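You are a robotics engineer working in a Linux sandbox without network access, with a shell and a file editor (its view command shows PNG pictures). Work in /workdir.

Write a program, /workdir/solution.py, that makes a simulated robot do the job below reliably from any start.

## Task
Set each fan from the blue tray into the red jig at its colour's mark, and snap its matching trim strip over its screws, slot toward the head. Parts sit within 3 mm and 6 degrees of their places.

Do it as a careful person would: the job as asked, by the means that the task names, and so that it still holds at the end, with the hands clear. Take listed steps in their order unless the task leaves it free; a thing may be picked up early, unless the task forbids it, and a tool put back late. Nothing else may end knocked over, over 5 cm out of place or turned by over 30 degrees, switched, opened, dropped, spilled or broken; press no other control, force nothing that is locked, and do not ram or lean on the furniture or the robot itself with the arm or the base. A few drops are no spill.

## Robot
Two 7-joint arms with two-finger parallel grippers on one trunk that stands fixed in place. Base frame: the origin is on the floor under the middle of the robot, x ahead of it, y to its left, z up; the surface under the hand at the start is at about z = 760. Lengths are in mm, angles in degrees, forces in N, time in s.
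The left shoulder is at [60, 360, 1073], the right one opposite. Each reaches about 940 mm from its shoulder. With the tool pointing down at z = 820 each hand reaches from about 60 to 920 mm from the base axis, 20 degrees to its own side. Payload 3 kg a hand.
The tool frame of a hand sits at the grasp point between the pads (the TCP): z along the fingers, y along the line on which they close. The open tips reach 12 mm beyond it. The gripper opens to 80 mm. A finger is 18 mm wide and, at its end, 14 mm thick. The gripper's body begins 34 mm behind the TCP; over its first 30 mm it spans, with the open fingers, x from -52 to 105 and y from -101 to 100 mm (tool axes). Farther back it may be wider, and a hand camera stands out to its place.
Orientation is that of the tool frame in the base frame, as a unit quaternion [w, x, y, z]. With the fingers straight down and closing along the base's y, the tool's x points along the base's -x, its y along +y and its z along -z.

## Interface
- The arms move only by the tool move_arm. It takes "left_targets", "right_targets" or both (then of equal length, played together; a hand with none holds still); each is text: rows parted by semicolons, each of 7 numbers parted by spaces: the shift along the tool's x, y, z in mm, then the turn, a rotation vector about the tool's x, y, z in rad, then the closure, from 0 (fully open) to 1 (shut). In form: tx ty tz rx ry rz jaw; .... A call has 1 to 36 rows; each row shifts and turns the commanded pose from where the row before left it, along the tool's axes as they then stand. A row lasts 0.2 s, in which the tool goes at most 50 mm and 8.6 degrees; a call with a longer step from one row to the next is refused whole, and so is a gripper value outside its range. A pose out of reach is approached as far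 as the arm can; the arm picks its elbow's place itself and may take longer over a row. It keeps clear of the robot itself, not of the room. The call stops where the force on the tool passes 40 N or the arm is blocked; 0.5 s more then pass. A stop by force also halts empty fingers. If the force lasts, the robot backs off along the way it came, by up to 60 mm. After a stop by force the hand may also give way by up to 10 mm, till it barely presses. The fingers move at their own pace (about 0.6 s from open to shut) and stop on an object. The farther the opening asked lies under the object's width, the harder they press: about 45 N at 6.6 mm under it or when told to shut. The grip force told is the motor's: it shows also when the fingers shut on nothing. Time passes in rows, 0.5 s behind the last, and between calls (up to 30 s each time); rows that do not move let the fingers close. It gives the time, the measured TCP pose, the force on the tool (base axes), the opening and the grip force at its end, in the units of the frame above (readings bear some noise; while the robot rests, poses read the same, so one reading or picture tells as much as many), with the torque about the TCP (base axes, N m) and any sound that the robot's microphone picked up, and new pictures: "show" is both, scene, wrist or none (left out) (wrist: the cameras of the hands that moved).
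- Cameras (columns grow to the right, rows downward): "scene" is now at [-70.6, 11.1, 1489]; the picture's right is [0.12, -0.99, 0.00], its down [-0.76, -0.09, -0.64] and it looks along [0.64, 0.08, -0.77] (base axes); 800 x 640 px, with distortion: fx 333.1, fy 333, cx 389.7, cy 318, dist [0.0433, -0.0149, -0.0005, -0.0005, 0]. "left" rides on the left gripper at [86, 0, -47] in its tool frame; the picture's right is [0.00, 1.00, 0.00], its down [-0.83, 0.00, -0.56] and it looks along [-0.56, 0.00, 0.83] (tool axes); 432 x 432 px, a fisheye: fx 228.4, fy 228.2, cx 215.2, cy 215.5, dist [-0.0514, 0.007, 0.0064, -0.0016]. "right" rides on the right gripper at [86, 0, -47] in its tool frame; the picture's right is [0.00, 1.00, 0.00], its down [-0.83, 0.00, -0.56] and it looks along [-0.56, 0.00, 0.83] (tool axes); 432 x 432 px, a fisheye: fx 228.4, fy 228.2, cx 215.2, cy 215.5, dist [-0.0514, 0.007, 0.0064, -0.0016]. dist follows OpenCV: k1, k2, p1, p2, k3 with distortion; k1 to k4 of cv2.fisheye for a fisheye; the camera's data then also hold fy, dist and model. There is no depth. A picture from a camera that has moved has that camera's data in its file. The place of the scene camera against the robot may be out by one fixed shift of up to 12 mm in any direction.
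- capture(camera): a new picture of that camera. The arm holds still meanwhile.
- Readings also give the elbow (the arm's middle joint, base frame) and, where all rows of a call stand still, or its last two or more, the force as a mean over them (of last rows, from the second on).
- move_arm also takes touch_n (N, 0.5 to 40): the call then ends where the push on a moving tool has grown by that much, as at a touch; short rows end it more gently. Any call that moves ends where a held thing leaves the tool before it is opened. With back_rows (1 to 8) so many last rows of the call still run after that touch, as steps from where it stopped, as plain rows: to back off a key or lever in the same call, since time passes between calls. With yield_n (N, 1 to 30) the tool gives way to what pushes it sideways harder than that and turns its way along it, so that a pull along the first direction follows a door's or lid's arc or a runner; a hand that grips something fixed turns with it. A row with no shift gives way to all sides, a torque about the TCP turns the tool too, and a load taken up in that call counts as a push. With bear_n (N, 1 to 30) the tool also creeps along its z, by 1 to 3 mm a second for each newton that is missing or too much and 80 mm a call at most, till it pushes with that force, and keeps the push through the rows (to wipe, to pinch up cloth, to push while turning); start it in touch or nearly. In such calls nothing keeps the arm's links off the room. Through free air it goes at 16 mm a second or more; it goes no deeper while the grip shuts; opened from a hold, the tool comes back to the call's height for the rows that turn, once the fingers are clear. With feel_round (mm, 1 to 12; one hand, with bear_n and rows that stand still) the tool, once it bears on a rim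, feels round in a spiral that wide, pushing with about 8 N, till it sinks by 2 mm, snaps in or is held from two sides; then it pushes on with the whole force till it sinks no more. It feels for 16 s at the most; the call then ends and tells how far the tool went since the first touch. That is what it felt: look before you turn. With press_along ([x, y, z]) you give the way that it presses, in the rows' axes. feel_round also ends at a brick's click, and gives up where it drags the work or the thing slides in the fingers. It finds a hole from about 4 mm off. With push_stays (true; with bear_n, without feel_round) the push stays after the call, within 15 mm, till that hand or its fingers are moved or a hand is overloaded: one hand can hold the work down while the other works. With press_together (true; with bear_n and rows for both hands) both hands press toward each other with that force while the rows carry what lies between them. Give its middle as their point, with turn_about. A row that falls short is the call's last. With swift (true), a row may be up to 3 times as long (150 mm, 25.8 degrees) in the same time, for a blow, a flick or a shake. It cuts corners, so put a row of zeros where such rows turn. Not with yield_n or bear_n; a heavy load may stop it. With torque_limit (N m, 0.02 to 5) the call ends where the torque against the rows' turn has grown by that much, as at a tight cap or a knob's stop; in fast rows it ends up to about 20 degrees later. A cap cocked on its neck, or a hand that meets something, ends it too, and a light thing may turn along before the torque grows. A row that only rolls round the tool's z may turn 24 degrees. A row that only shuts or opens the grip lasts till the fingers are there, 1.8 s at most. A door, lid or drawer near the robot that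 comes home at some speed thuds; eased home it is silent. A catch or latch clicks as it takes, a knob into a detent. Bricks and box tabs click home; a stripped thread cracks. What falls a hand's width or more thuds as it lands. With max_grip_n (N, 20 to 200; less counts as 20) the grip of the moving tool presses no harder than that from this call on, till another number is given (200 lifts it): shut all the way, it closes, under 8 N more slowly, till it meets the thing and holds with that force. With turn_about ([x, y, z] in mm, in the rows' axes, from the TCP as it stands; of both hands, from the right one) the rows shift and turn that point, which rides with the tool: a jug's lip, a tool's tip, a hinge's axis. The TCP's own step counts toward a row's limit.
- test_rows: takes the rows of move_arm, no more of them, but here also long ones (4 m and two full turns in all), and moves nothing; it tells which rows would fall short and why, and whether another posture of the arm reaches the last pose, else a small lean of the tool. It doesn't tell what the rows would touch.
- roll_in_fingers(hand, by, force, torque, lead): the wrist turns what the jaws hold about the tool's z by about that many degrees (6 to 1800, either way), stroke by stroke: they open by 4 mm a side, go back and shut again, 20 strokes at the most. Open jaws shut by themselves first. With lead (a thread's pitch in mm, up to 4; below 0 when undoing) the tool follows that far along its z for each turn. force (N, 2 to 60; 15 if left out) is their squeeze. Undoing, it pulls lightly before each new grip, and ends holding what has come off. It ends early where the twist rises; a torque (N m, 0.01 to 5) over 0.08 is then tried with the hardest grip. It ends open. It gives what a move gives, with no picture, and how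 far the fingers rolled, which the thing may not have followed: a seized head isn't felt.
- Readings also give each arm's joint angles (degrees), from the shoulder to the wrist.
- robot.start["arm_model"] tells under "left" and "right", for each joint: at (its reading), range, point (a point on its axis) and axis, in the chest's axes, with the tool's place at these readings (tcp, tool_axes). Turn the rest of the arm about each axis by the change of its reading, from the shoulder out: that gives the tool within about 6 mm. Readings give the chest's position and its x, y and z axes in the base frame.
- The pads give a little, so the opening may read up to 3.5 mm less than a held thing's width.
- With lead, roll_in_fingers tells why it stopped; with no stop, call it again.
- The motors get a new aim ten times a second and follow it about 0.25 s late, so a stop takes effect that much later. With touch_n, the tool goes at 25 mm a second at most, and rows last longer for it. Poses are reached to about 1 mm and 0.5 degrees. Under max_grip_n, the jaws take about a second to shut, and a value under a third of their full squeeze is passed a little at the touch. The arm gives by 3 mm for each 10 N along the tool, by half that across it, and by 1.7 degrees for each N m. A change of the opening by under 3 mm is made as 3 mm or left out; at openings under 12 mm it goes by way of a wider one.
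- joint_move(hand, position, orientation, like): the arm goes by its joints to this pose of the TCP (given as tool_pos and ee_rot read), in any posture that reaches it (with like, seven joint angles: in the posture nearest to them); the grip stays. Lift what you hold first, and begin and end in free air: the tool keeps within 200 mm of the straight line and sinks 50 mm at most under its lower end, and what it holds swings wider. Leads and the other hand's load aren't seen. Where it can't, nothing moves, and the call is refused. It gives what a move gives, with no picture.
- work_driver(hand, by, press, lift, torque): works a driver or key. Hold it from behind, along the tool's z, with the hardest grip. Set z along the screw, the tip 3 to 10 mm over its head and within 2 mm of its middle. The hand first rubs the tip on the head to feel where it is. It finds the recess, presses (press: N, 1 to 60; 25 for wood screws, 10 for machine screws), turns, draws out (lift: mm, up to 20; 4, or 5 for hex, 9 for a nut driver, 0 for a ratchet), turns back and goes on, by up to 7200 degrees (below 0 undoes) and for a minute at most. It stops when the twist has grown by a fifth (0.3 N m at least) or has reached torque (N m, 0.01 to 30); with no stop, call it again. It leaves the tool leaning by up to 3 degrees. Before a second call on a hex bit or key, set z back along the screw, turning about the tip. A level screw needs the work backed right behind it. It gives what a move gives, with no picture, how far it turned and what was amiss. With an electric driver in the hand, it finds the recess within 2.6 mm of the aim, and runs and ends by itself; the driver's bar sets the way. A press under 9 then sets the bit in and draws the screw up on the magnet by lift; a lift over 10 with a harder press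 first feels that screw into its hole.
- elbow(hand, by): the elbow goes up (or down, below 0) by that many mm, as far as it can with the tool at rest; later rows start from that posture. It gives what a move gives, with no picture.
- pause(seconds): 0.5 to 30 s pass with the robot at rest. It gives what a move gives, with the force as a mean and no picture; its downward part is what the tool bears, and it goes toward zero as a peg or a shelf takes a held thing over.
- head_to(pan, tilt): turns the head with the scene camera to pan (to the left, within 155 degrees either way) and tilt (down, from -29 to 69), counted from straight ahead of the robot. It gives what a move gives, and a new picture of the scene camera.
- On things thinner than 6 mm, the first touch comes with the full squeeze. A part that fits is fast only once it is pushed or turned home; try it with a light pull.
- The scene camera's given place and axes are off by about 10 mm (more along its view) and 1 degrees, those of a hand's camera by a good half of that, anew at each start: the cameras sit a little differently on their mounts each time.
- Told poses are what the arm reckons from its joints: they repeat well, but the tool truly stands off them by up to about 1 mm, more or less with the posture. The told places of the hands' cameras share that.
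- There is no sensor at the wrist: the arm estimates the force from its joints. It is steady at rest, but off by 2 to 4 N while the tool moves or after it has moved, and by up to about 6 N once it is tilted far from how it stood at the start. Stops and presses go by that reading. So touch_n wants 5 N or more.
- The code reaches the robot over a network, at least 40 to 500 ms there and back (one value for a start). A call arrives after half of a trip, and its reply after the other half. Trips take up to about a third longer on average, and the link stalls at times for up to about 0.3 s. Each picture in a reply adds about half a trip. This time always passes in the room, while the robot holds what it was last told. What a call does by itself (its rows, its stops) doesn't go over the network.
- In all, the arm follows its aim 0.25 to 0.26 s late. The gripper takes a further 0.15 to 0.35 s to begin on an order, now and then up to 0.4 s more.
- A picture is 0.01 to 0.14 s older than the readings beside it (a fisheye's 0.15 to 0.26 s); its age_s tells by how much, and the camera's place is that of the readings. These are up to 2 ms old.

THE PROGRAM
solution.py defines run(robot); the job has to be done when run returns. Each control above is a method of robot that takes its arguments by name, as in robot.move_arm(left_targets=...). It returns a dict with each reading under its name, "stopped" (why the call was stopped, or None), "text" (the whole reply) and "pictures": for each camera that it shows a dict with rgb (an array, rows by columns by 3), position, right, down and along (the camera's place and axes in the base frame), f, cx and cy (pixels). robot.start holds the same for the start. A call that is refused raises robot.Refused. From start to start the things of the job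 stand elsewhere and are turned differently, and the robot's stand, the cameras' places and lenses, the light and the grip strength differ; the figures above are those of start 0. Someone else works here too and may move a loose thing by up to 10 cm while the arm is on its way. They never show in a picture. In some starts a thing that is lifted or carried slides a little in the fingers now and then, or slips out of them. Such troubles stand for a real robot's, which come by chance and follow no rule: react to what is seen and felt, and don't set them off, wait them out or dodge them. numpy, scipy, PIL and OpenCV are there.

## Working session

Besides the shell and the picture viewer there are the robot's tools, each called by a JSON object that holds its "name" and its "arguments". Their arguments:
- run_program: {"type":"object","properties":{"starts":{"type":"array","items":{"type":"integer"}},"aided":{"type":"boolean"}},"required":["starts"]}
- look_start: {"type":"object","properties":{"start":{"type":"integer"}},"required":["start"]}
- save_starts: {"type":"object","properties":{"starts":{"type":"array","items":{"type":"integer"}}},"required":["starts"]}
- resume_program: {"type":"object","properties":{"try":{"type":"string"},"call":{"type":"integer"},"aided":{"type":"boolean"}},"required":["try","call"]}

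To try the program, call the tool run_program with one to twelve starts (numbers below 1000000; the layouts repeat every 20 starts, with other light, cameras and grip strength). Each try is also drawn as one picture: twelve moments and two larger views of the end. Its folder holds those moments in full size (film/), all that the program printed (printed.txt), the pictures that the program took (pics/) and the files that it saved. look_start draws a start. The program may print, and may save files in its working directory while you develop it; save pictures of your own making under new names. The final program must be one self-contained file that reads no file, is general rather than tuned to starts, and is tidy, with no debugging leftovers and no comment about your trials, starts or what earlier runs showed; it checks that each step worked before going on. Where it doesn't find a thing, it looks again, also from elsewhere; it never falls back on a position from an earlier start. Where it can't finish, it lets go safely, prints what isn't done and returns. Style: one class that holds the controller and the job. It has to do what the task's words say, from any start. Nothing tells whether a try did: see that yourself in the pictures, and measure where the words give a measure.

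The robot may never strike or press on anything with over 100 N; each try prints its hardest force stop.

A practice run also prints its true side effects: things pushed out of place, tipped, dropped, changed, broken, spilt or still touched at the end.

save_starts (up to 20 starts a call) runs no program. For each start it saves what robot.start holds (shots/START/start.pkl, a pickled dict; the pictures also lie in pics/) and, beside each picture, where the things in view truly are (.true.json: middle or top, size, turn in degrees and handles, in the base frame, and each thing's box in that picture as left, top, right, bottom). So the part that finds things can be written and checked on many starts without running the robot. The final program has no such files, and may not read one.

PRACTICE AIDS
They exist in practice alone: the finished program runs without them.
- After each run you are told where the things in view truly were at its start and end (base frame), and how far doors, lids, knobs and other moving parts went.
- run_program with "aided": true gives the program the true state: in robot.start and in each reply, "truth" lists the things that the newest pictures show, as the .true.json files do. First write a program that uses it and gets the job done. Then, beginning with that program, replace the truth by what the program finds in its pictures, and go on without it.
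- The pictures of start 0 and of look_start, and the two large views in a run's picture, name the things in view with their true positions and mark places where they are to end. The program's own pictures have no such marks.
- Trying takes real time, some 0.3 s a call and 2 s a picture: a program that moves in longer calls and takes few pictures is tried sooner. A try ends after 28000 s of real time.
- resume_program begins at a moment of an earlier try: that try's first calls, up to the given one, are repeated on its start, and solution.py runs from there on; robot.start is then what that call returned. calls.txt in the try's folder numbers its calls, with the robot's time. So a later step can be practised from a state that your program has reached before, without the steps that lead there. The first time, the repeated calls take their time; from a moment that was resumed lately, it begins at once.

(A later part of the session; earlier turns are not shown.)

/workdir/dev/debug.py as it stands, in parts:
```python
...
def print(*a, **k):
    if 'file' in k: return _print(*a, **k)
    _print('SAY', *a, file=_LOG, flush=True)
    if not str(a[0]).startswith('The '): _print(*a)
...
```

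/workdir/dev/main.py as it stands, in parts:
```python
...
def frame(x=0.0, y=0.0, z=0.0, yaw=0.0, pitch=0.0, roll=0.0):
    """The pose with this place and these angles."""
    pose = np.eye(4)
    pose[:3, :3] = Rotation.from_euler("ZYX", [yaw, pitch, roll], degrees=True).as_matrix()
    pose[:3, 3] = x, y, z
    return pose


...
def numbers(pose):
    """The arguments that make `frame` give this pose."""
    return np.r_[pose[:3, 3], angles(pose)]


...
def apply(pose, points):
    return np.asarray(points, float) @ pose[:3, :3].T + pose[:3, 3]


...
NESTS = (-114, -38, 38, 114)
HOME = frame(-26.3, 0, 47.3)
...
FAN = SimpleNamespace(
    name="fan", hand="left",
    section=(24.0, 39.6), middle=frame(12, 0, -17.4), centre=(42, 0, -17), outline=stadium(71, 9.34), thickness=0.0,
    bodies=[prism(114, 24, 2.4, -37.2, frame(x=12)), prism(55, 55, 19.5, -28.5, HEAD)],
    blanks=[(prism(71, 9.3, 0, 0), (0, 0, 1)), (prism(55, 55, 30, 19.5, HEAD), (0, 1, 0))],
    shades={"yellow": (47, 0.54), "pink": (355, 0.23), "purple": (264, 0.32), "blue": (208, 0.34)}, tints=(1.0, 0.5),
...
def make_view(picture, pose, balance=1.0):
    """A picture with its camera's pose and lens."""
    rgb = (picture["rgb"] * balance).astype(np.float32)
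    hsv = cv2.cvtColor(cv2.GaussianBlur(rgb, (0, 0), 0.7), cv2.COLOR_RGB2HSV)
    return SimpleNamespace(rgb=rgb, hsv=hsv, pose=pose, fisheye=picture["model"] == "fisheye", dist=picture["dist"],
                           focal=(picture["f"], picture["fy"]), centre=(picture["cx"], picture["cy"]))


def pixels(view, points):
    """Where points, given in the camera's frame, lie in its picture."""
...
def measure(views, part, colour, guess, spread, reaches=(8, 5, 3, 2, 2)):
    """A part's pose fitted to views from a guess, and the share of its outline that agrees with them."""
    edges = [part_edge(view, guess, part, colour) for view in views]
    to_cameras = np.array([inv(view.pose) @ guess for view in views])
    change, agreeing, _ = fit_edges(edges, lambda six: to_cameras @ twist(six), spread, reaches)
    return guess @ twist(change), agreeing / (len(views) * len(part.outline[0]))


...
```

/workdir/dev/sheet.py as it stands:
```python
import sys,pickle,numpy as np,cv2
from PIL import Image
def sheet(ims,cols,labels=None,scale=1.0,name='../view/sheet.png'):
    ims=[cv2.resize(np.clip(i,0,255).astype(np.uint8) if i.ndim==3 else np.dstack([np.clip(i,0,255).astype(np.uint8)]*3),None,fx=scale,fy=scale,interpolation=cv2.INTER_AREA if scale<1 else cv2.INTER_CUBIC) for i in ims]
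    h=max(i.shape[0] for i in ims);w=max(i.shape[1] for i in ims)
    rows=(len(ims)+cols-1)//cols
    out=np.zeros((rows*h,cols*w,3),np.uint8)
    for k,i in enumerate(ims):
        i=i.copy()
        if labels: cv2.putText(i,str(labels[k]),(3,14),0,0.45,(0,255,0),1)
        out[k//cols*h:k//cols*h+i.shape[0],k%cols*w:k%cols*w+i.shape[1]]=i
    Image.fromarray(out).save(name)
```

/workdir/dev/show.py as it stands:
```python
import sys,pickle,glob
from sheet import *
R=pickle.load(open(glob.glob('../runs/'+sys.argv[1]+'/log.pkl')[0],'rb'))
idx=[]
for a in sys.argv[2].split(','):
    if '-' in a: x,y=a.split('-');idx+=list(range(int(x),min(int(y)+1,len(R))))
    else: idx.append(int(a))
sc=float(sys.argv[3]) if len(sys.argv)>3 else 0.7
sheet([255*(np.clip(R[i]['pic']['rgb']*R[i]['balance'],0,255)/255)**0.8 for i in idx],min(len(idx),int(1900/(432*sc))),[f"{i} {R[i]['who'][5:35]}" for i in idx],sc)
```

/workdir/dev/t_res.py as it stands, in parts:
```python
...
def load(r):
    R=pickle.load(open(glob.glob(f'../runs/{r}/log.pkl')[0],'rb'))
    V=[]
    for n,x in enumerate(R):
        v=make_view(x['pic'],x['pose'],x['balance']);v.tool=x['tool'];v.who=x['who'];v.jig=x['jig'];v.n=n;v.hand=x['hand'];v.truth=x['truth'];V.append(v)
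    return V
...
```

{"name": "run_program", "arguments": {"starts": [72,73,74,75,76,77,78,79], "aided": true}}

```text
start 72: the program ran to its end; ended at 1203 s after 646 calls; force stops 0; side effects: none; picture: runs/026_start72/film.png
truly, at the start (base frame, mm): pink tray fan middle [497.0, 305.0, 789.0], turned -5.0 degrees; blue tray fan middle [509.0, 452.0, 789.0], turned -5.0 degrees; yellow tray fan middle [491.0, 231.0, 789.0], turned -5.0 degrees; purple tray fan middle [503.0, 379.0, 789.0], turned -5.0 degrees; pink trim strip middle [495.0, -253.0, 777.0], turned 0.0 degrees; blue trim strip middle [495.0, -341.0, 777.0], turned 0.0 degrees; yellow trim strip middle [495.0, -209.0, 777.0], turned 0.0 degrees; purple trim strip middle [495.0, -297.0, 777.0], turned 0.0 degrees; trim strip middle [715.0, 315.0, 801.0], turned 0.0 degrees; finished hand fan middle [726.0, 315.0, 783.0], turned 0.0 degrees; carton flap middle [777.0, -110.0, 950.0], turned to -0.0 degrees (shut 0.0, open 150.0); trim strip middle [715.0, 140.0, 801.0], turned 0.0 degrees; fan tray middle [501.0, 342.0, 767.0], turned -95.0 degrees; fan head middle [814.0, 315.0, 788.0], turned to 0.0 degrees (shut 0.0, open 80.0); fan impeller middle [815.0, 308.0, 788.0], turned to 0.0 degrees (shut 0.0, open 360.0); finished hand fan middle [726.0, 140.0, 783.0], turned 0.0 degrees
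truly, at the end (base frame, mm): pink tray fan middle [519.0, 114.0, 797.0], turned 0.0 degrees; blue tray fan middle [518.0, 38.0, 797.0], turned 0.0 degrees; yellow tray fan middle [518.0, -38.0, 797.0], turned 0.0 degrees; purple tray fan middle [518.0, -114.0, 797.0], turned 0.0 degrees; pink trim strip middle [477.0, 114.0, 813.0], turned 0.0 degrees; blue trim strip middle [477.0, 38.0, 813.0], turned 0.0 degrees; yellow trim strip middle [477.0, -38.0, 813.0], turned 0.0 degrees; purple trim strip middle [477.0, -114.0, 813.0], turned 0.0 degrees; fan tray middle [501.0, 342.0, 767.0], turned -95.0 degrees; trim strip middle [715.0, 315.0, 801.0], turned 0.0 degrees; finished hand fan middle [726.0, 315.0, 783.0], turned 0.0 degrees; batch card middle [720.0, -270.0, 760.0], turned -90.0 degrees; carton flap middle [777.0, -110.0, 950.0], turned to -0.0 degrees (shut 0.0, open 150.0); battery cell middle [762.0, 564.0, 771.0], turned -158.0 degrees; handle shell middle [767.0, 550.0, 766.0], turned -68.0 degrees; fan head middle [814.0, 315.0, 788.0], turned to 0.0 degrees (shut 0.0, open 80.0)
truly, parts that move: carton flap turns from 0 (shut) to 150 (open) degrees: -0 at the start, -0 to 125 on the way, -0 at the end; fan head turns from 0 (shut) to 80 (open) degrees: 0 at the start, 0 to 0 on the way, 0 at the end; fan impeller turns from 0 (shut) to 360 (open) degrees: 0 at the start, 0 to 0 on the way, 0 at the end; carton flap turns from 0 (shut) to 150 (open) degrees: -0 at the start, -0 to -0 on the way, -0 at the end; carton flap turns from 0 (shut) to 150 (open) degrees: 125 at the start, 125 to 125 on the way, 125 at the end; top pedestal drawer slides from 0 (shut) to 455 (open) mm: 0 at the start, 0 to 0 on the way, 0 at the end; fan head turns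 from 0 (shut) to 80 (open) degrees: 0 at the start, 0 to 0 on the way, 0 at the end; fan head turns from 0 (shut) to 80 (open) degrees: 0 at the start, 0 to 0 on the way, 0 at the end

start 73: the program ran to its end; ended at 869 s after 531 calls; force stops 0; side effects: none; picture: runs/026_start73/film.png
truly, at the start (base frame, mm): pink tray fan middle [449.0, 246.0, 789.0], turned -6.0 degrees; blue tray fan middle [465.0, 394.0, 789.0], turned -6.0 degrees; yellow tray fan middle [441.0, 173.0, 789.0], turned -6.0 degrees; purple tray fan middle [457.0, 320.0, 789.0], turned -6.0 degrees; pink trim strip middle [445.0, -303.0, 777.0], turned 0.0 degrees; blue trim strip middle [445.0, -391.0, 777.0], turned 0.0 degrees; yellow trim strip middle [445.0, -259.0, 777.0], turned 0.0 degrees; purple trim strip middle [445.0, -347.0, 777.0], turned 0.0 degrees; carton flap middle [727.0, -160.0, 950.0], turned to -0.0 degrees (shut 0.0, open 150.0); trim strip middle [665.0, 265.0, 801.0], turned 0.0 degrees; trim strip middle [665.0, 90.0, 801.0], turned 0.0 degrees; fan carton middle [730.0, -160.0, 855.0], turned -90.0 degrees; carton flap middle [782.0, -50.0, 979.0], turned to 125.0 degrees (shut 0.0, open 150.0); fan tray middle [454.0, 283.0, 767.0], turned -96.0 degrees; finished hand fan middle [676.0, 265.0, 783.0], turned 0.0 degrees; finished hand fan middle [676.0, 90.0, 783.0], turned 0.0 degrees
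truly, at the end (base frame, mm): pink tray fan middle [469.0, 64.0, 797.0], turned 0.0 degrees; blue tray fan middle [468.0, -12.0, 797.0], turned 0.0 degrees; yellow tray fan middle [469.0, -88.0, 797.0], turned 0.0 degrees; purple tray fan middle [468.0, -164.0, 797.0], turned 0.0 degrees; pink trim strip middle [428.0, 64.0, 813.0], turned 0.0 degrees; blue trim strip middle [427.0, -12.0, 813.0], turned 0.0 degrees; yellow trim strip middle [428.0, -89.0, 813.0], turned 0.0 degrees; purple trim strip middle [427.0, -164.0, 813.0], turned 0.0 degrees; fan tray middle [454.0, 283.0, 767.0], turned -96.0 degrees; trim strip middle [665.0, 265.0, 801.0], turned 0.0 degrees; finished hand fan middle [676.0, 265.0, 783.0], turned 0.0 degrees; batch card middle [670.0, -320.0, 760.0], turned -90.0 degrees; carton flap middle [727.0, -160.0, 950.0], turned to -0.0 degrees (shut 0.0, open 150.0); fan head middle [764.0, 265.0, 788.0], turned to 0.0 degrees (shut 0.0, open 80.0); fan impeller middle [765.0, 258.0, 788.0], turned to 0.0 degrees (shut 0.0, open 360.0); battery cell middle [712.0, 514.0, 771.0], turned -158.0 degrees
truly, parts that move: carton flap turns from 0 (shut) to 150 (open) degrees: -0 at the start, -0 to -0 on the way, -0 at the end; carton flap turns from 0 (shut) to 150 (open) degrees: 125 at the start, 125 to 125 on the way, 125 at the end; carton flap turns from 0 (shut) to 150 (open) degrees: -0 at the start, -0 to 125 on the way, -0 at the end; top pedestal drawer slides from 0 (shut) to 455 (open) mm: 0 at the start, 0 to 0 on the way, 0 at the end; fan head turns from 0 (shut) to 80 (open) degrees: 0 at the start, 0 to 0 on the way, 0 at the end; fan impeller turns from 0 (shut) to 360 (open) degrees: 0 at the start, 0 to 0 on the way, 0 at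 the end; fan head turns from 0 (shut) to 80 (open) degrees: 0 at the start, 0 to 0 on the way, 0 at the end; fan head turns from 0 (shut) to 80 (open) degrees: 0 at the start, 0 to 0 on the way, 0 at the end

start 74: the program ran to its end; ended at 870 s after 549 calls; force stops 0; side effects: none; picture: runs/026_start74/film.png
truly, at the start (base frame, mm): pink tray fan middle [556.0, 263.0, 789.0], turned 3.0 degrees; blue tray fan middle [550.0, 411.0, 789.0], turned 3.0 degrees; yellow tray fan middle [560.0, 189.0, 789.0], turned 3.0 degrees; purple tray fan middle [553.0, 337.0, 789.0], turned 3.0 degrees; pink trim strip middle [545.0, -303.0, 777.0], turned 0.0 degrees; blue trim strip middle [545.0, -391.0, 777.0], turned 0.0 degrees; yellow trim strip middle [545.0, -259.0, 777.0], turned 0.0 degrees; purple trim strip middle [545.0, -347.0, 777.0], turned 0.0 degrees; fan tray middle [556.0, 301.0, 767.0], turned -87.0 degrees; trim strip middle [765.0, 265.0, 801.0], turned 0.0 degrees; trim strip middle [765.0, 90.0, 801.0], turned 0.0 degrees; finished hand fan middle [776.0, 265.0, 783.0], turned 0.0 degrees; finished hand fan middle [776.0, 90.0, 783.0], turned 0.0 degrees; carton flap middle [827.0, -160.0, 950.0], turned to -0.0 degrees (shut 0.0, open 150.0); fan head middle [864.0, 265.0, 788.0], turned to 0.0 degrees (shut 0.0, open 80.0); fan carton middle [830.0, -50.0, 855.0], turned -90.0 degrees
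truly, at the end (base frame, mm): pink tray fan middle [568.0, 64.0, 797.0], turned 0.0 degrees; blue tray fan middle [568.0, -12.0, 797.0], turned 0.0 degrees; yellow tray fan middle [568.0, -88.0, 797.0], turned 0.0 degrees; purple tray fan middle [568.0, -164.0, 797.0], turned 0.0 degrees; pink trim strip middle [527.0, 64.0, 813.0], turned 0.0 degrees; blue trim strip middle [527.0, -12.0, 813.0], turned 0.0 degrees; yellow trim strip middle [527.0, -88.0, 813.0], turned 0.0 degrees; purple trim strip middle [527.0, -164.0, 813.0], turned 0.0 degrees; fan tray middle [558.0, 302.0, 767.0], turned -88.0 degrees; trim strip middle [765.0, 265.0, 801.0], turned 0.0 degrees; finished hand fan middle [776.0, 265.0, 783.0], turned 0.0 degrees; batch card middle [770.0, -320.0, 760.0], turned -90.0 degrees; trim strip middle [765.0, 90.0, 801.0], turned 0.0 degrees; carton flap middle [827.0, -160.0, 950.0], turned to -0.0 degrees (shut 0.0, open 150.0); battery cell middle [812.0, 514.0, 771.0], turned -158.0 degrees; handle shell middle [817.0, 500.0, 766.0], turned -68.0 degrees
truly, parts that move: carton flap turns from 0 (shut) to 150 (open) degrees: -0 at the start, -0 to 125 on the way, -0 at the end; fan head turns from 0 (shut) to 80 (open) degrees: 0 at the start, 0 to 0 on the way, 0 at the end; carton flap turns from 0 (shut) to 150 (open) degrees: -0 at the start, -0 to -0 on the way, -0 at the end; carton flap turns from 0 (shut) to 150 (open) degrees: 125 at the start, 125 to 125 on the way, 125 at the end; top pedestal drawer slides from 0 (shut) to 455 (open) mm: 0 at the start, 0 to 0 on the way, 0 at the end; fan impeller turns from 0 (shut) to 360 (open) degrees: 0 at the start, 0 to 0 on the way, 0 at the end; fan head turns from 0 (shut) to 80 (open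) degrees: 0 at the start, 0 to 0 on the way, 0 at the end; fan head turns from 0 (shut) to 80 (open) degrees: 0 at the start, 0 to 0 on the way, 0 at the end

start 75: the program ran to its end; ended at 821 s after 527 calls; force stops 0; side effects: none; picture: runs/026_start75/film.png
truly, at the start (base frame, mm): pink tray fan middle [499.0, 344.0, 789.0], turned 1.0 degrees; blue tray fan middle [496.0, 492.0, 789.0], turned 1.0 degrees; yellow tray fan middle [500.0, 270.0, 789.0], turned 1.0 degrees; purple tray fan middle [497.0, 418.0, 789.0], turned 1.0 degrees; pink trim strip middle [495.0, -203.0, 777.0], turned 0.0 degrees; blue trim strip middle [495.0, -291.0, 777.0], turned 0.0 degrees; yellow trim strip middle [495.0, -159.0, 777.0], turned 0.0 degrees; purple trim strip middle [495.0, -247.0, 777.0], turned 0.0 degrees; carton flap middle [777.0, -60.0, 950.0], turned to -0.0 degrees (shut 0.0, open 150.0); trim strip middle [715.0, 365.0, 801.0], turned 0.0 degrees; fan carton middle [780.0, -60.0, 855.0], turned -90.0 degrees; fan tray middle [499.0, 381.0, 767.0], turned -89.0 degrees; finished hand fan middle [726.0, 365.0, 783.0], turned 0.0 degrees; batch card middle [720.0, -220.0, 760.0], turned -90.0 degrees; trim strip middle [715.0, 190.0, 801.0], turned 0.0 degrees; carton flap middle [832.0, 50.0, 979.0], turned to 125.0 degrees (shut 0.0, open 150.0)
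truly, at the end (base frame, mm): pink tray fan middle [518.0, 164.0, 797.0], turned 0.0 degrees; blue tray fan middle [519.0, 88.0, 797.0], turned 0.0 degrees; yellow tray fan middle [518.0, 12.0, 797.0], turned 0.0 degrees; purple tray fan middle [519.0, -64.0, 797.0], turned 0.0 degrees; pink trim strip middle [477.0, 164.0, 813.0], turned 0.0 degrees; blue trim strip middle [477.0, 88.0, 813.0], turned 0.0 degrees; yellow trim strip middle [477.0, 12.0, 813.0], turned 0.0 degrees; purple trim strip middle [478.0, -64.0, 813.0], turned 0.0 degrees; fan tray middle [499.0, 381.0, 767.0], turned -89.0 degrees; trim strip middle [715.0, 365.0, 801.0], turned 0.0 degrees; finished hand fan middle [726.0, 365.0, 783.0], turned 0.0 degrees; batch card middle [720.0, -220.0, 760.0], turned -90.0 degrees; carton flap middle [777.0, -60.0, 950.0], turned to -0.0 degrees (shut 0.0, open 150.0); battery cell middle [762.0, 614.0, 771.0], turned -158.0 degrees; handle shell middle [767.0, 600.0, 766.0], turned -68.0 degrees; fan head middle [814.0, 365.0, 788.0], turned to 0.0 degrees (shut 0.0, open 80.0)
truly, parts that move: carton flap turns from 0 (shut) to 150 (open) degrees: -0 at the start, -0 to -0 on the way, -0 at the end; carton flap turns from 0 (shut) to 150 (open) degrees: 125 at the start, 125 to 125 on the way, 125 at the end; carton flap turns from 0 (shut) to 150 (open) degrees: -0 at the start, -0 to 125 on the way, -0 at the end; top pedestal drawer slides from 0 (shut) to 455 (open) mm: 0 at the start, 0 to 0 on the way, 0 at the end; fan head turns from 0 (shut) to 80 (open) degrees: 0 at the start, 0 to 0 on the way, 0 at the end; fan impeller turns from 0 (shut) to 360 (open) degrees: 0 at the start, 0 to 0 on the way, 0 at the end; fan head turns from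 0 (shut) to 80 (open) degrees: 0 at the start, 0 to 0 on the way, 0 at the end; fan head turns from 0 (shut) to 80 (open) degrees: 0 at the start, 0 to 0 on the way, 0 at the end

start 76: the program ran to its end; ended at 1008 s after 639 calls; force stops 0; side effects: none; picture: runs/026_start76/film.png
truly, at the start (base frame, mm): pink tray fan middle [600.0, 400.0, 789.0], turned 1.0 degrees; blue tray fan middle [598.0, 548.0, 789.0], turned 1.0 degrees; yellow tray fan middle [602.0, 326.0, 789.0], turned 1.0 degrees; purple tray fan middle [599.0, 474.0, 789.0], turned 1.0 degrees; pink trim strip middle [595.0, -203.0, 777.0], turned 0.0 degrees; blue trim strip middle [595.0, -291.0, 777.0], turned 0.0 degrees; yellow trim strip middle [595.0, -159.0, 777.0], turned 0.0 degrees; purple trim strip middle [595.0, -247.0, 777.0], turned 0.0 degrees; carton flap middle [877.0, -60.0, 950.0], turned to -0.0 degrees (shut 0.0, open 150.0); fan tray middle [601.0, 437.0, 767.0], turned -89.0 degrees; batch card middle [820.0, -220.0, 760.0], turned -90.0 degrees; fan carton middle [880.0, -60.0, 855.0], turned -90.0 degrees; trim strip middle [815.0, 365.0, 801.0], turned 0.0 degrees; trim strip middle [815.0, 190.0, 801.0], turned 0.0 degrees; finished hand fan middle [826.0, 365.0, 783.0], turned 0.0 degrees; finished hand fan middle [826.0, 190.0, 783.0], turned 0.0 degrees
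truly, at the end (base frame, mm): pink tray fan middle [618.0, 164.0, 797.0], turned 0.0 degrees; blue tray fan middle [618.0, 88.0, 797.0], turned 0.0 degrees; yellow tray fan middle [618.0, 12.0, 797.0], turned 0.0 degrees; purple tray fan middle [619.0, -64.0, 797.0], turned 0.0 degrees; pink trim strip middle [577.0, 164.0, 813.0], turned 0.0 degrees; blue trim strip middle [577.0, 88.0, 813.0], turned 0.0 degrees; yellow trim strip middle [577.0, 12.0, 813.0], turned 0.0 degrees; purple trim strip middle [578.0, -64.0, 813.0], turned 0.0 degrees; fan tray middle [601.0, 437.0, 767.0], turned -89.0 degrees; trim strip middle [815.0, 365.0, 801.0], turned 0.0 degrees; finished hand fan middle [826.0, 365.0, 783.0], turned 0.0 degrees; batch card middle [820.0, -220.0, 760.0], turned -90.0 degrees
truly, parts that move: carton flap turns from 0 (shut) to 150 (open) degrees: -0 at the start, -0 to 125 on the way, -0 at the end; carton flap turns from 0 (shut) to 150 (open) degrees: -0 at the start, -0 to -0 on the way, -0 at the end; carton flap turns from 0 (shut) to 150 (open) degrees: 125 at the start, 125 to 125 on the way, 125 at the end; fan head turns from 0 (shut) to 80 (open) degrees: 0 at the start, 0 to 40 on the way, 0 at the end; top pedestal drawer slides from 0 (shut) to 455 (open) mm: 0 at the start, 0 to 0 on the way, 0 at the end; fan impeller turns from 0 (shut) to 360 (open) degrees: 0 at the start, 0 to 0 on the way, 0 at the end; direction switch slides from 0 (shut) to 8 (open) mm: -0 at the start, -0 to -0 on the way, -0 at the end; start lever turns from 0 (shut) to 6 (open) degrees: -0 at the start, -0 to -0 on the way, -0 at the end

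start 77: the program ran to its end; ended at 2218 s after 1516 calls; force stops 0; side effects: none; picture: runs/026_start77/film.png
truly, at the start (base frame, mm): pink tray fan middle [592.0, 400.0, 789.0], turned -3.0 degrees; blue tray fan middle [599.0, 548.0, 789.0], turned -3.0 degrees; yellow tray fan middle [589.0, 326.0, 789.0], turned -3.0 degrees; purple tray fan middle [596.0, 474.0, 789.0], turned -3.0 degrees; pink trim strip middle [595.0, -153.0, 777.0], turned 0.0 degrees; blue trim strip middle [595.0, -241.0, 777.0], turned 0.0 degrees; yellow trim strip middle [595.0, -109.0, 777.0], turned 0.0 degrees; purple trim strip middle [595.0, -197.0, 777.0], turned 0.0 degrees; fan tray middle [595.0, 437.0, 767.0], turned -93.0 degrees; trim strip middle [815.0, 415.0, 801.0], turned 0.0 degrees; finished hand fan middle [826.0, 415.0, 783.0], turned 0.0 degrees; trim strip middle [815.0, 240.0, 801.0], turned 0.0 degrees
truly, at the end (base frame, mm): pink tray fan middle [618.0, 214.0, 797.0], turned 0.0 degrees; blue tray fan middle [619.0, 138.0, 797.0], turned 0.0 degrees; yellow tray fan middle [525.0, 329.0, 793.0], turned -4.0 degrees; purple tray fan middle [618.0, -14.0, 797.0], turned 0.0 degrees; pink trim strip middle [577.0, 214.0, 813.0], turned 0.0 degrees; blue trim strip middle [577.0, 138.0, 813.0], turned 0.0 degrees; yellow trim strip middle [595.0, -119.0, 769.0], turned 0.0 degrees; purple trim strip middle [577.0, -14.0, 813.0], turned 0.0 degrees; fan tray middle [595.0, 437.0, 767.0], turned -93.0 degrees; trim strip middle [815.0, 415.0, 801.0], turned 0.0 degrees; finished hand fan middle [826.0, 415.0, 783.0], turned 0.0 degrees; batch card middle [820.0, -170.0, 760.0], turned -90.0 degrees
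truly, parts that move: carton flap turns from 0 (shut) to 150 (open) degrees: -0 at the start, -0 to -0 on the way, -0 at the end; carton flap turns from 0 (shut) to 150 (open) degrees: 125 at the start, 125 to 125 on the way, 125 at the end; fan head turns from 0 (shut) to 80 (open) degrees: 0 at the start, 0 to 40 on the way, 0 at the end; carton flap turns from 0 (shut) to 150 (open) degrees: -0 at the start, -0 to 125 on the way, -0 at the end; top pedestal drawer slides from 0 (shut) to 455 (open) mm: 0 at the start, 0 to 0 on the way, 0 at the end; fan impeller turns from 0 (shut) to 360 (open) degrees: 0 at the start, 0 to 0 on the way, 0 at the end; fan head turns from 0 (shut) to 80 (open) degrees: 0 at the start, 0 to 0 on the way, 0 at the end; fan head turns from 0 (shut) to 80 (open) degrees: 0 at the start, 0 to 0 on the way, 0 at the end
Not done: the yellow fan is not in the jig.

start 78: the program ran to its end; ended at 1081 s after 704 calls; force stops 1, the hardest at 40 N; side effects: none; picture: runs/026_start78/film.png
truly, at the start (base frame, mm): pink tray fan middle [514.0, 201.0, 789.0], turned 1.0 degrees; blue tray fan middle [511.0, 349.0, 789.0], turned 1.0 degrees; yellow tray fan middle [515.0, 127.0, 789.0], turned 1.0 degrees; purple tray fan middle [512.0, 275.0, 789.0], turned 1.0 degrees; pink trim strip middle [495.0, -353.0, 777.0], turned 0.0 degrees; blue trim strip middle [495.0, -441.0, 777.0], turned 0.0 degrees; yellow trim strip middle [495.0, -309.0, 777.0], turned 0.0 degrees; purple trim strip middle [495.0, -397.0, 777.0], turned 0.0 degrees; carton flap middle [777.0, -210.0, 950.0], turned to -0.0 degrees (shut 0.0, open 150.0); trim strip middle [715.0, 215.0, 801.0], turned 0.0 degrees; fan carton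 middle [780.0, -210.0, 855.0], turned -90.0 degrees; trim strip middle [715.0, 40.0, 801.0], turned 0.0 degrees; finished hand fan middle [726.0, 215.0, 783.0], turned 0.0 degrees; carton flap middle [832.0, -100.0, 979.0], turned to 125.0 degrees (shut 0.0, open 150.0); finished hand fan middle [726.0, 40.0, 783.0], turned 0.0 degrees; batch card middle [720.0, -370.0, 760.0], turned -90.0 degrees
truly, at the end (base frame, mm): pink tray fan middle [518.0, 14.0, 797.0], turned 0.0 degrees; blue tray fan middle [518.0, -62.0, 797.0], turned 0.0 degrees; yellow tray fan middle [518.0, -138.0, 797.0], turned 0.0 degrees; purple tray fan middle [518.0, -214.0, 797.0], turned 0.0 degrees; pink trim strip middle [477.0, 14.0, 813.0], turned 0.0 degrees; blue trim strip middle [477.0, -62.0, 813.0], turned 0.0 degrees; yellow trim strip middle [477.0, -138.0, 813.0], turned 0.0 degrees; purple trim strip middle [477.0, -214.0, 813.0], turned 0.0 degrees; fan tray middle [514.0, 238.0, 767.0], turned -89.0 degrees; trim strip middle [715.0, 215.0, 801.0], turned 0.0 degrees; finished hand fan middle [726.0, 215.0, 783.0], turned 0.0 degrees; batch card middle [720.0, -370.0, 760.0], turned -90.0 degrees; carton flap middle [777.0, -210.0, 950.0], turned to -0.0 degrees (shut 0.0, open 150.0); battery cell middle [762.0, 464.0, 771.0], turned -158.0 degrees; handle shell middle [767.0, 450.0, 766.0], turned -68.0 degrees; fan head middle [814.0, 215.0, 788.0], turned to 0.0 degrees (shut 0.0, open 80.0)
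truly, parts that move: carton flap turns from 0 (shut) to 150 (open) degrees: -0 at the start, -0 to -0 on the way, -0 at the end; carton flap turns from 0 (shut) to 150 (open) degrees: 125 at the start, 125 to 125 on the way, 125 at the end; carton flap turns from 0 (shut) to 150 (open) degrees: -0 at the start, -0 to 125 on the way, -0 at the end; top pedestal drawer slides from 0 (shut) to 455 (open) mm: 0 at the start, 0 to 0 on the way, 0 at the end; fan head turns from 0 (shut) to 80 (open) degrees: 0 at the start, 0 to 0 on the way, 0 at the end; fan impeller turns from 0 (shut) to 360 (open) degrees: 0 at the start, 0 to 0 on the way, 0 at the end; fan head turns from 0 (shut) to 80 (open) degrees: 0 at the start, 0 to 0 on the way, 0 at the end; fan head turns from 0 (shut) to 80 (open) degrees: 0 at the start, 0 to 0 on the way, 0 at the end

start 79: the program ran to its end; ended at 913 s after 580 calls; force stops 0; side effects: none; picture: runs/026_start79/film.png
truly, at the start (base frame, mm): pink tray fan middle [651.0, 312.0, 789.0], turned -5.0 degrees; blue tray fan middle [664.0, 459.0, 789.0], turned -5.0 degrees; yellow tray fan middle [644.0, 238.0, 789.0], turned -5.0 degrees; purple tray fan middle [657.0, 385.0, 789.0], turned -5.0 degrees; pink trim strip middle [645.0, -253.0, 777.0], turned 0.0 degrees; blue trim strip middle [645.0, -341.0, 777.0], turned 0.0 degrees; yellow trim strip middle [645.0, -209.0, 777.0], turned 0.0 degrees; purple trim strip middle [645.0, -297.0, 777.0], turned 0.0 degrees; carton flap middle [927.0, -110.0, 950.0], turned to -0.0 degrees (shut 0.0, open 150.0); fan carton middle [930.0, -110.0, 855.0], turned -90.0 degrees; batch card middle [870.0, -270.0, 760.0], turned -90.0 degrees; electric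 screwdriver middle [814.0, 852.0, 779.0], turned -85.0 degrees
truly, at the end (base frame, mm): pink tray fan middle [668.0, 114.0, 797.0], turned 0.0 degrees; blue tray fan middle [669.0, 38.0, 797.0], turned 0.0 degrees; yellow tray fan middle [668.0, -38.0, 797.0], turned 0.0 degrees; purple tray fan middle [667.0, -114.0, 797.0], turned 0.0 degrees; pink trim strip middle [627.0, 114.0, 813.0], turned 0.0 degrees; blue trim strip middle [628.0, 38.0, 813.0], turned 0.0 degrees; yellow trim strip middle [627.0, -38.0, 813.0], turned 0.0 degrees; purple trim strip middle [626.0, -114.0, 813.0], turned 0.0 degrees; fan tray middle [655.0, 349.0, 767.0], turned -95.0 degrees; trim strip middle [865.0, 315.0, 801.0], turned 0.0 degrees
truly, parts that move: carton flap turns from 0 (shut) to 150 (open) degrees: -0 at the start, -0 to 125 on the way, -0 at the end; carton flap turns from 0 (shut) to 150 (open) degrees: -0 at the start, -0 to -0 on the way, -0 at the end; carton flap turns from 0 (shut) to 150 (open) degrees: 125 at the start, 125 to 125 on the way, 125 at the end; fan head turns from 0 (shut) to 80 (open) degrees: 0 at the start, 0 to 40 on the way, 0 at the end; top pedestal drawer slides from 0 (shut) to 455 (open) mm: 0 at the start, 0 to 0 on the way, 0 at the end; fan impeller turns from 0 (shut) to 360 (open) degrees: 0 at the start, 0 to 0 on the way, 0 at the end; fan head turns from 0 (shut) to 80 (open) degrees: 0 at the start, 0 to 0 on the way, 0 at the end; fan head turns from 0 (shut) to 80 (open) degrees: 0 at the start, 0 to 0 on the way, 0 at the end
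```

```bash
cd /workdir/dev; python dg.py '026_start77' | grep -v unwind | cut -c1-80 | head -50; python dg.py '026*' | grep -v -E 'unwind|practice drop|^DROP|  id ' | grep -v 'yellow fan: it is not' | cut -c1-80 | uniq -c; grep -h passed ../runs/026_start78/log.txt | cut -c1-200
```

```text
== 026_start77
DROP strip pink at [ -16. -177. 45. 90.] 23
  pink strip: practice drop.
    id 26 -19 -194 10 95 21 6
    id 32 110 -274 1 90 1 0
DROP fan blue at [-22. 37. 65. -37.] 45
  blue fan: practice drop.
    id 45 None
    id 51 -38 453 40 -3 -3 -34
    id 57 -6 730 34 -90 -4 -5
DROP strip blue at [-16. -78. 45. 90.] 72
  blue strip: practice drop.
    id 75 -16 -134 14 90 -26 5
    id 81 111 -273 0 90 0 -15
DROP fan yellow at [-17. 86. 102. -90.] 94
  yellow fan: practice drop.
    id 94 None
    id 97 None
    id 100 None
    id 103 None
    id 106 None
    id 109 None
  yellow fan: it is not in sight.
    id 112 None
    id 115 None
    id 118 None
    id 121 None
    id 124 None
    id 127 None
  yellow fan: it is not in sight.
    id 130 None
    id 133 None
    id 136 None
    id 139 None
    id 142 None
    id 145 None
  yellow fan: it is not in sight.
    id 148 None
    id 151 None
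    id 154 None
    id 157 None
    id 160 None
    id 163 None
  yellow fan: it is not in sight.
    id 166 None
    id 169 None
    id 172 None
    id 175 None
    id 178 None
    id 181 None
      1 == 026_start72
      1   blue fan: the fan does not lie home in its nest.
      1 == 026_start73
      1 == 026_start74
      1 == 026_start75
      1 == 026_start76
      1 == 026_start77
      1   Not done: the yellow fan is not in the jig.
      1 == 026_start78
      1   pink strip: stopped in row 25 (right hand): the held thing left the to
      1   yellow strip: the fingers did not close on it.
      1 == 026_start79
#381 t=837.3 r  [-22.7 -49.1  73. ] F=[0.5, -1.0, 5.9] w=1.0 err [ -0.1  -0.2 -23.7  -0.    0.   -0. ] stopped in row 2 (right hand): the force on the tool passed its limit   q=[28, 12, 0, 151, 8, 4, 
```

```bash
cd /workdir/dev; grep -E 'locate fan yellow \[(94|97|100|103|106|109),' ../runs/026_start77/log.txt | cut -c1-200; python show.py 026_start77 97-102 0.9
```

```text
  locate fan yellow [94, 95, 96] round [-16.  47.  25.] 150 [ -38.71  220.32   15.93  171.79   10.6  -121.75] 0.42
  locate fan yellow [97, 98, 99] round [ 42. 320.  26.] 150 [-36.63 233.75  26.66 175.38  16.03 118.2 ] 0.38
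  locate fan yellow [100, 101, 102] round [ 42. 140.  25.] 150 [-39.35 238.35  40.15 179.97   1.87  96.3 ] 0.35
  locate fan yellow [103, 104, 105] round [ 42. 500.  26.] 150 [-615.19  -99.95 -749.89    0.12    0.04    0.11] 0.0
  locate fan yellow [106, 107, 108] round [ 42. -40.  25.] 150 [-150.64    3.35   -7.96 -120.37   14.16  136.4 ] 0.0
  locate fan yellow [109, 110, 111] round [  42. -220.   25.] 150 [ -85.24 -217.99  -17.25  173.42  -11.14    6.93] -0.17
```

View /workdir/view/sheet.png

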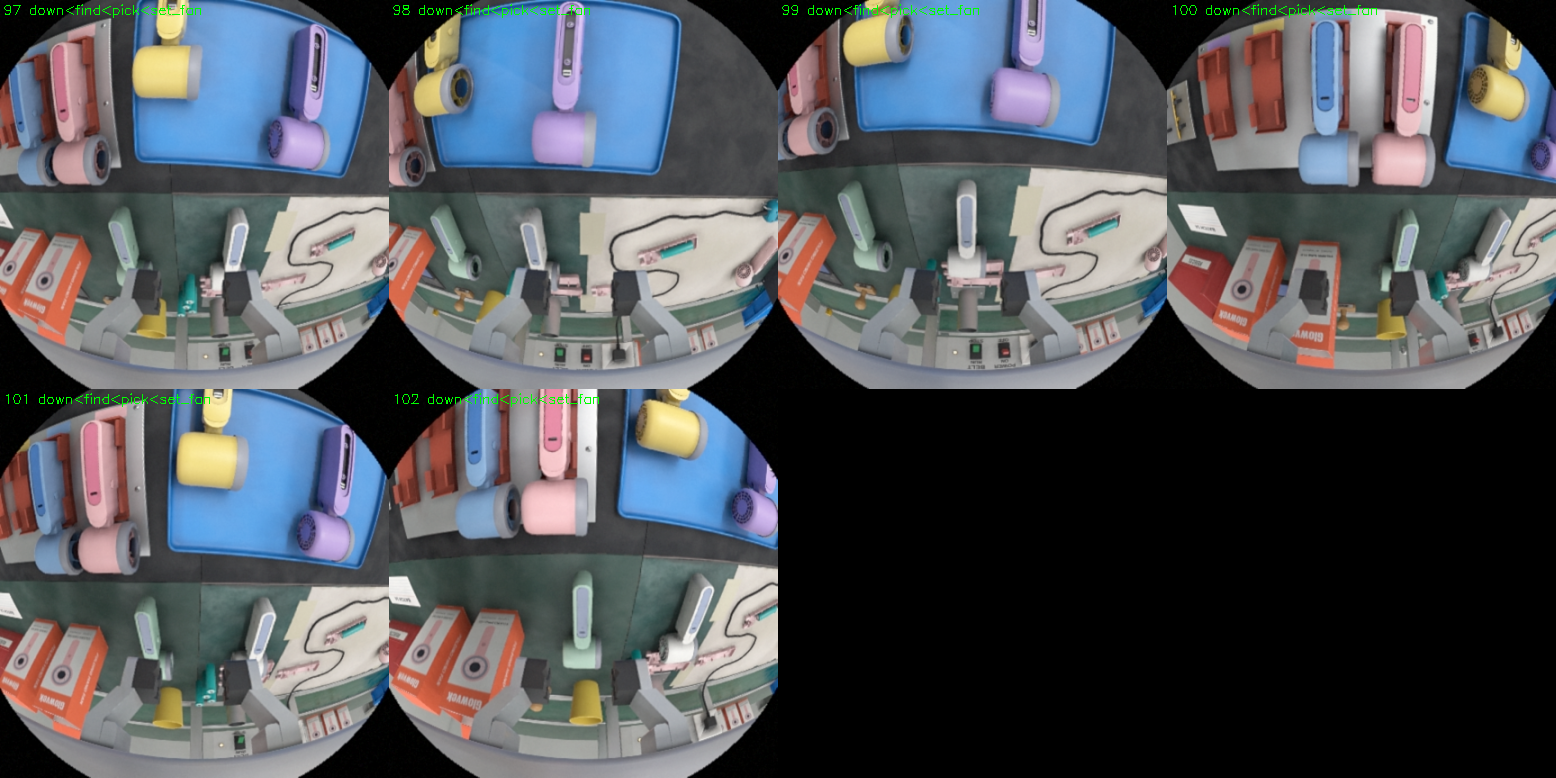

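```bash
cd /workdir/dev; grep -B16 -A3 passed ../runs/026_start78/log.txt | grep -v picture | cut -c1-210; grep -B7 -A1 'does not lie home' ../runs/026_start72/log.txt | grep -v picture | cut -c1-200
```

```text
#372 t=821.1 r  [ 48.9 -48.1 135.7] F=[1.6, 1.5, 0.7] w=22.0 err [ 0.1 -0.5  0.7  0.   0.1  0. ]   q=[27, 12, -3, 130, 1, 38, 22]
  locate strip yellow [131, 132, 133] round [-21. -48.  25.] 50 [ -21.06  -47.67   52.58 -149.83   11.29  -23.34] 0.84
  identify strip yellow [131, 132, 133] round [-21. -48.  25.] 50 [-21.2  -47.44  53.35  31.25 -12.96  21.25]
#374 t=826.0 r  [  7.5 -26.1 131.9] F=[1.1, 0.5, 0.7] w=22.0 err [ 0.4  0.7 -0.5 -0.  -0.1 -0.1]   q=[25, 9, 2, 136, -1, 35, -8]
  detect approach<pick<lay_strip<fit_strip strip yellow 134 [-21.66 -46.97  55.06  31.09  -9.86   0.48]
  measure approach<pick<lay_strip<fit_strip strip yellow [134] pose [-21.21 -47.21  53.13  31.   -12.41  21.61] vs guess [ 0.06  0.1  -0.29 -0.43  0.43  0.3 ] 0.96
#376 t=828.4 r  [-23.  -48.4 121.4] F=[1.2, 1.6, 0.7] w=22.0 err [-0.1  0.   0.5 -0.1  0.   0. ]   q=[23, 3, 4, 152, 8, 12, -16]
#377 t=831.6 r  [-23.  -48.2  75.5] F=[1.2, 2.0, 0.0] w=22.0 err [-0.1  0.2 -0.4 -0.1  0.2 -0. ]   q=[22, 12, 5, 151, 10, 5, -18]
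  measure approach<pick<lay_strip<fit_strip strip yellow [134, 135] pose [-21.63 -46.91  53.24  30.99 -12.94   2.2 ] vs guess [-0.14  0.48  0.14 -4.74  0.32  1.06] 0.83
#379 t=834.3 r  [-23.4 -48.   62.7] F=[1.8, 0.8, 2.8] w=22.0 err [-0.1 -0.   0.7  0.2  0.1  0. ]   q=[27, 14, 1, 150, 9, 3, -12]
#380 t=836.4 r fingers<take<pick [-22.6 -48.9  66.7] F=[-0.1, -2.5, 12.9] w=5.6    q=[28, 13, 1, 151, 9, 3, -12]
SAY The yellow trim strip: the fingers did not close on it.
#381 t=837.3 r  [-22.7 -49.1  73. ] F=[0.5, -1.0, 5.9] w=1.0 err [ -0.1  -0.2 -23.7  -0.    0.   -0. ] stopped in row 2 (right hand): the force on the tool passed its limit   q=[28, 12, 0, 151, 8, 4, -12]
#382 t=838.3 r  [-22.7 -49.4  72.8] F=[0.5, 0.4, 1.7] w=1.0 err [ 0.  -0.3 61.2  0.1  0.1 -0.2] stopped in row 2 (right hand): the force on the tool changed by as muc  q=[28, 12, 0, 151, 8, 4, -12]
#383 t=840.3 r fingers<let_go [-22.7 -49.4  72.8] F=[0.7, 0.6, 0.6] w=11.2    q=[28, 12, 0, 151, 8, 4, -12]
#384 t=841.8 r let_go [-23.1 -49.4 129.2] F=[0.6, 1.2, 0.2] w=11.2 err [-0.4  0.  -0.4  0.   0.   0. ]   q=[29, 2, -2, 152, 4, 13, -8]
#113 t=295.8 l fingers<set_fan [-22.1  37.5  36.6] F=[0.7, -0.2, -0.4] w=37.8    q=[53, 26, -14, 130, 14, 26, 28]
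#114 t=297.2 l  [-22.   37.7  81.5] F=[1.1, 0.1, -2.5] w=37.8 err [ 0.   0.3 -0.1  0.   0.  -0. ]   q=[55, 19, -17, 131, 11, 31, 30]
#115 t=298.7 l  [  8.6  37.8 112.5] F=[0.4, 0.8, -2.6] w=37.8 err [-0.1 -0.2  0.2  0.1  0.1  0.3]   q=[54, 19, -18, 126, 9, 36, 29]
#117 t=301.9 l  [-25.4  37.7  79.5] F=[-0.1, 0.8, -0.2] w=37.8 err [ 0.9 -0.3  0.2  0.   0.  -0.2]   q=[54, 19, -16, 132, 11, 30, 30]
  measure fan_in_nest<set_fan<assemble fan blue [40, 41] pose [-24.84  37.92  46.14  -0.11   3.24  -0.01] vs guess [ 1.46 -0.08 -1.16 -0.11  3.24 -0.01] 0.9
SAY The blue fan: the fan does not lie home in its nest.
#119 t=305.5 l let_go [-25.9  38.2 129.6] F=[1.2, 0.8, -1.8] w=37.8 err [-0.7  0.4 -0.2  0.1  0.  -0. ]   q=[56, 12, -18, 132, 7, 36, 33]
```

```bash
cd /workdir/dev; cat > t_st2.py <<'E'
import glob,re,numpy as np
np.set_printoptions(precision=2,suppress=True,linewidth=200)
rows={}
for d in sorted(glob.glob('../runs/02[2-9]_*')):
    for l in open(d+'/log.txt'):
        m=re.match(r'  measure (fan_in_nest<\w+|approach|strip_in_seat<lay)\S* (\w+) (\w+) \[\d+, \d+\] pose .* vs guess \[(.*)\] (\S+)',l)
        if m: rows.setdefault((m[1],m[2]),[]).append((d[8:],m[3],np.r_[list(map(float,m[4].split())),float(m[5])]))
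for k,v in rows.items():
    a=np.array([x[2] for x in v]);print(k,len(a),'\n  mean',a.mean(0),'sd',a.std(0),'\n  min',a.min(0),'max',a.max(0))
    if k[0].startswith('fan_in'):
        for x in v:
            if np.linalg.norm(x[2][3:6])>1.3 or np.linalg.norm(x[2][:3])>1.9 or x[2][6]<0.8: print('    ',x)
E
python t_st2.py; python show.py 026_start72 40-41 1.3
```

```text
('approach', 'fan') 116 
  mean [ 0.09  0.1  -0.46 -0.04 -0.23  0.06  0.99] sd [0.17 0.11 0.86 0.09 0.92 0.13 0.05] 
  min [-0.48 -0.16 -3.08 -0.36 -2.98 -0.24  0.71] max [0.72 0.47 2.94 0.34 2.99 0.41 1.  ]
('fan_in_nest<set_fan', 'fan') 85 
  mean [ 0.42 -0.18 -0.38 -0.05 -0.04 -0.01  0.99] sd [0.4  0.25 0.42 0.2  0.41 0.01 0.02] 
  min [-0.46 -0.69 -1.59 -0.65 -0.63 -0.03  0.88] max [1.46 0.48 0.81 0.34 3.24 0.02 1.  ]
     ('026_start72', 'blue', array([ 1.46, -0.08, -1.16, -0.11,  3.24, -0.01,  0.9 ]))
('fan_in_nest<fit_strip', 'fan') 81 
  mean [ 0.45 -0.02 -0.16 -0.04 -0.01 -0.01  0.98] sd [0.59 0.59 0.46 0.23 0.5  0.01 0.09] 
  min [-0.52 -3.46 -1.06 -1.14 -0.58 -0.05  0.46] max [2.91 3.16 1.55 0.47 3.13 0.03 1.  ]
     ('023_start60', 'pink', array([ 2.91, -3.46,  1.  , -1.14,  2.57, -0.04,  0.46]))
     ('023_start62', 'pink', array([2.5 , 3.16, 1.55, 0.47, 3.13, 0.03, 0.47]))
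('approach', 'strip') 130 
  mean [ 0.13  0.09 -0.29 -0.07 -0.26  0.1   0.98] sd [0.67 0.11 1.37 0.42 0.96 0.45 0.06] 
  min [-0.85 -0.31 -7.79 -4.74 -5.93 -1.2   0.5 ] max [5.26 0.48 3.05 0.19 3.3  2.03 1.  ]
('strip_in_seat<lay', 'strip') 79 
  mean [ 0.15  0.22  0.57 -0.11  0.83  0.    0.98] sd [0.41 0.42 0.46 0.35 0.27 0.11 0.05] 
  min [-0.93 -0.8  -0.57 -1.01 -0.06 -0.25  0.72] max [1.24 1.28 1.61 1.   1.64 0.46 1.  ]
```

View /workdir/view/sheet.png

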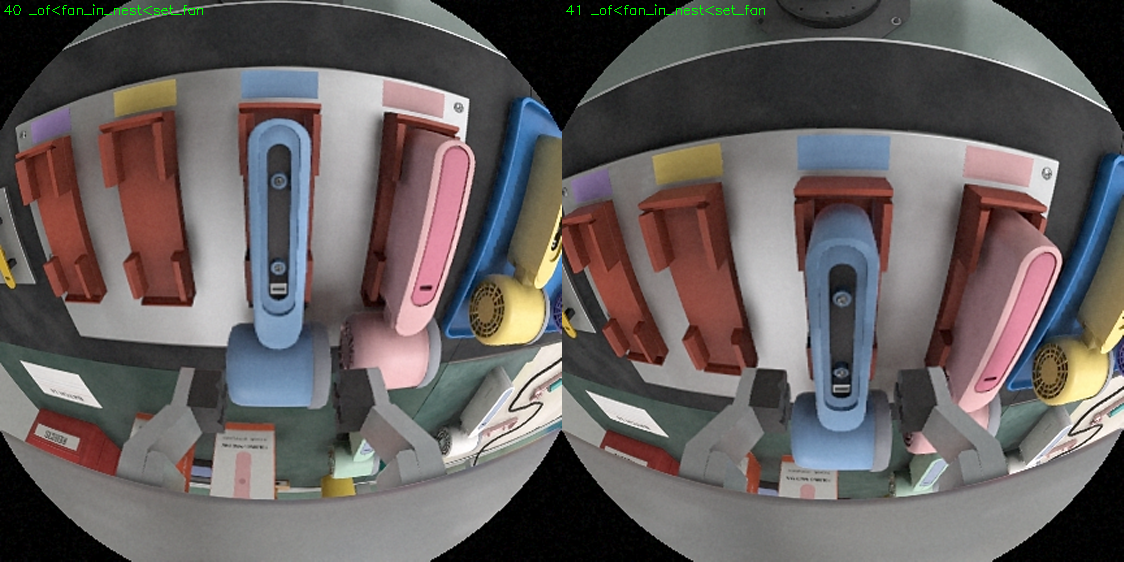

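```bash
cd /workdir/dev; cat > t_nest2.py <<'E'
from main import *
import pickle,glob,re
np.set_printoptions(precision=2,suppress=True,linewidth=200)
N=dict(zip(("purple","yellow","blue","pink"),NESTS));A=[]
for d in sorted(glob.glob('../runs/026_*')):
    R=pickle.load(open(d+'/log.pkl','rb'))
    for l in open(d+'/log.txt'):
        m=re.match(r'  measure fan_in_nest\S* fan (\w+) \[(\d+), (\d+)\]',l)
        if m:
            V=[make_view(R[n]['pic'],R[n]['pose'],R[n]['balance']) for n in (int(m[2]),int(m[3]))];home=R[int(m[2])]['jig']@frame(y=N[m[1]])@HOME
            f=[measure(V,FAN,m[1],home,(2,2,2,.3,2,1),r) for r in ((4,3,2,2),(8,5,3,2,2))]
            a=[np.r_[numbers(inv(home)@p),s] for p,s in f];A.append(a)
            if abs(a[0]-a[1]).max()>0.25: print(d[8:],m[1],*a)
A=np.array(A);print(A.mean(0),A.std(0),sep='\n')
E
python t_nest2.py
```

```text
[[ 0.36 -0.08 -0.23 -0.06 -0.02 -0.01  0.99]
 [ 0.36 -0.08 -0.23 -0.06 -0.02 -0.01  0.99]]
[[0.43 0.31 0.48 0.16 0.46 0.01 0.03]
 [0.43 0.31 0.48 0.16 0.46 0.01 0.03]]
```

```bash
cd /workdir/dev; cat > t_nest3.py <<'E'
from main import *
import pickle
R=pickle.load(open('../runs/026_start72/log.pkl','rb'));ims=[]
V=[make_view(R[n]['pic'],R[n]['pose'],R[n]['balance']) for n in (40,41)];home=R[40]['jig']@frame(y=38)@HOME
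p,s=measure(V,FAN,'blue',home,(2,2,2,.3,2,1))
for v in V:
    c=pixels(v,apply(inv(v.pose)@home,[[0,0,0]]))[0].astype(int);o=c-(30,85);k=4
    im=cv2.resize(np.clip(v.rgb[o[1]:o[1]+160,o[0]:o[0]+60],0,255).astype(np.uint8),None,fx=k,fy=k,interpolation=cv2.INTER_CUBIC);raw=im.copy()
    for pose,col in ((home,(0,255,0)),(p,(255,0,0))):
        for q in pixels(v,apply(inv(v.pose)@pose,FAN.outline[0])): cv2.circle(im,tuple(((q-o+.5)*k).astype(int).tolist()),1,col,-1)
    ims+=[raw,im]
cv2.imwrite('../view/sheet.png',np.hstack(ims)[...,::-1])
print(measure(V,FAN,'blue',home,(2,2,2,.3,.1,1))[1],[ (numbers(inv(home)@measure([v],FAN,'blue',home,(2,2,2,.3,2,1))[0]).round(1)) for v in V])
E
python t_nest3.py
```

```text
0.8958333333333334 [array([ 1.8, -0.3, -5.6, -0.1,  5.4, -0. ]), array([ 2.3,  0.1, -2.2, -0.2,  2.8,  0. ])]
```

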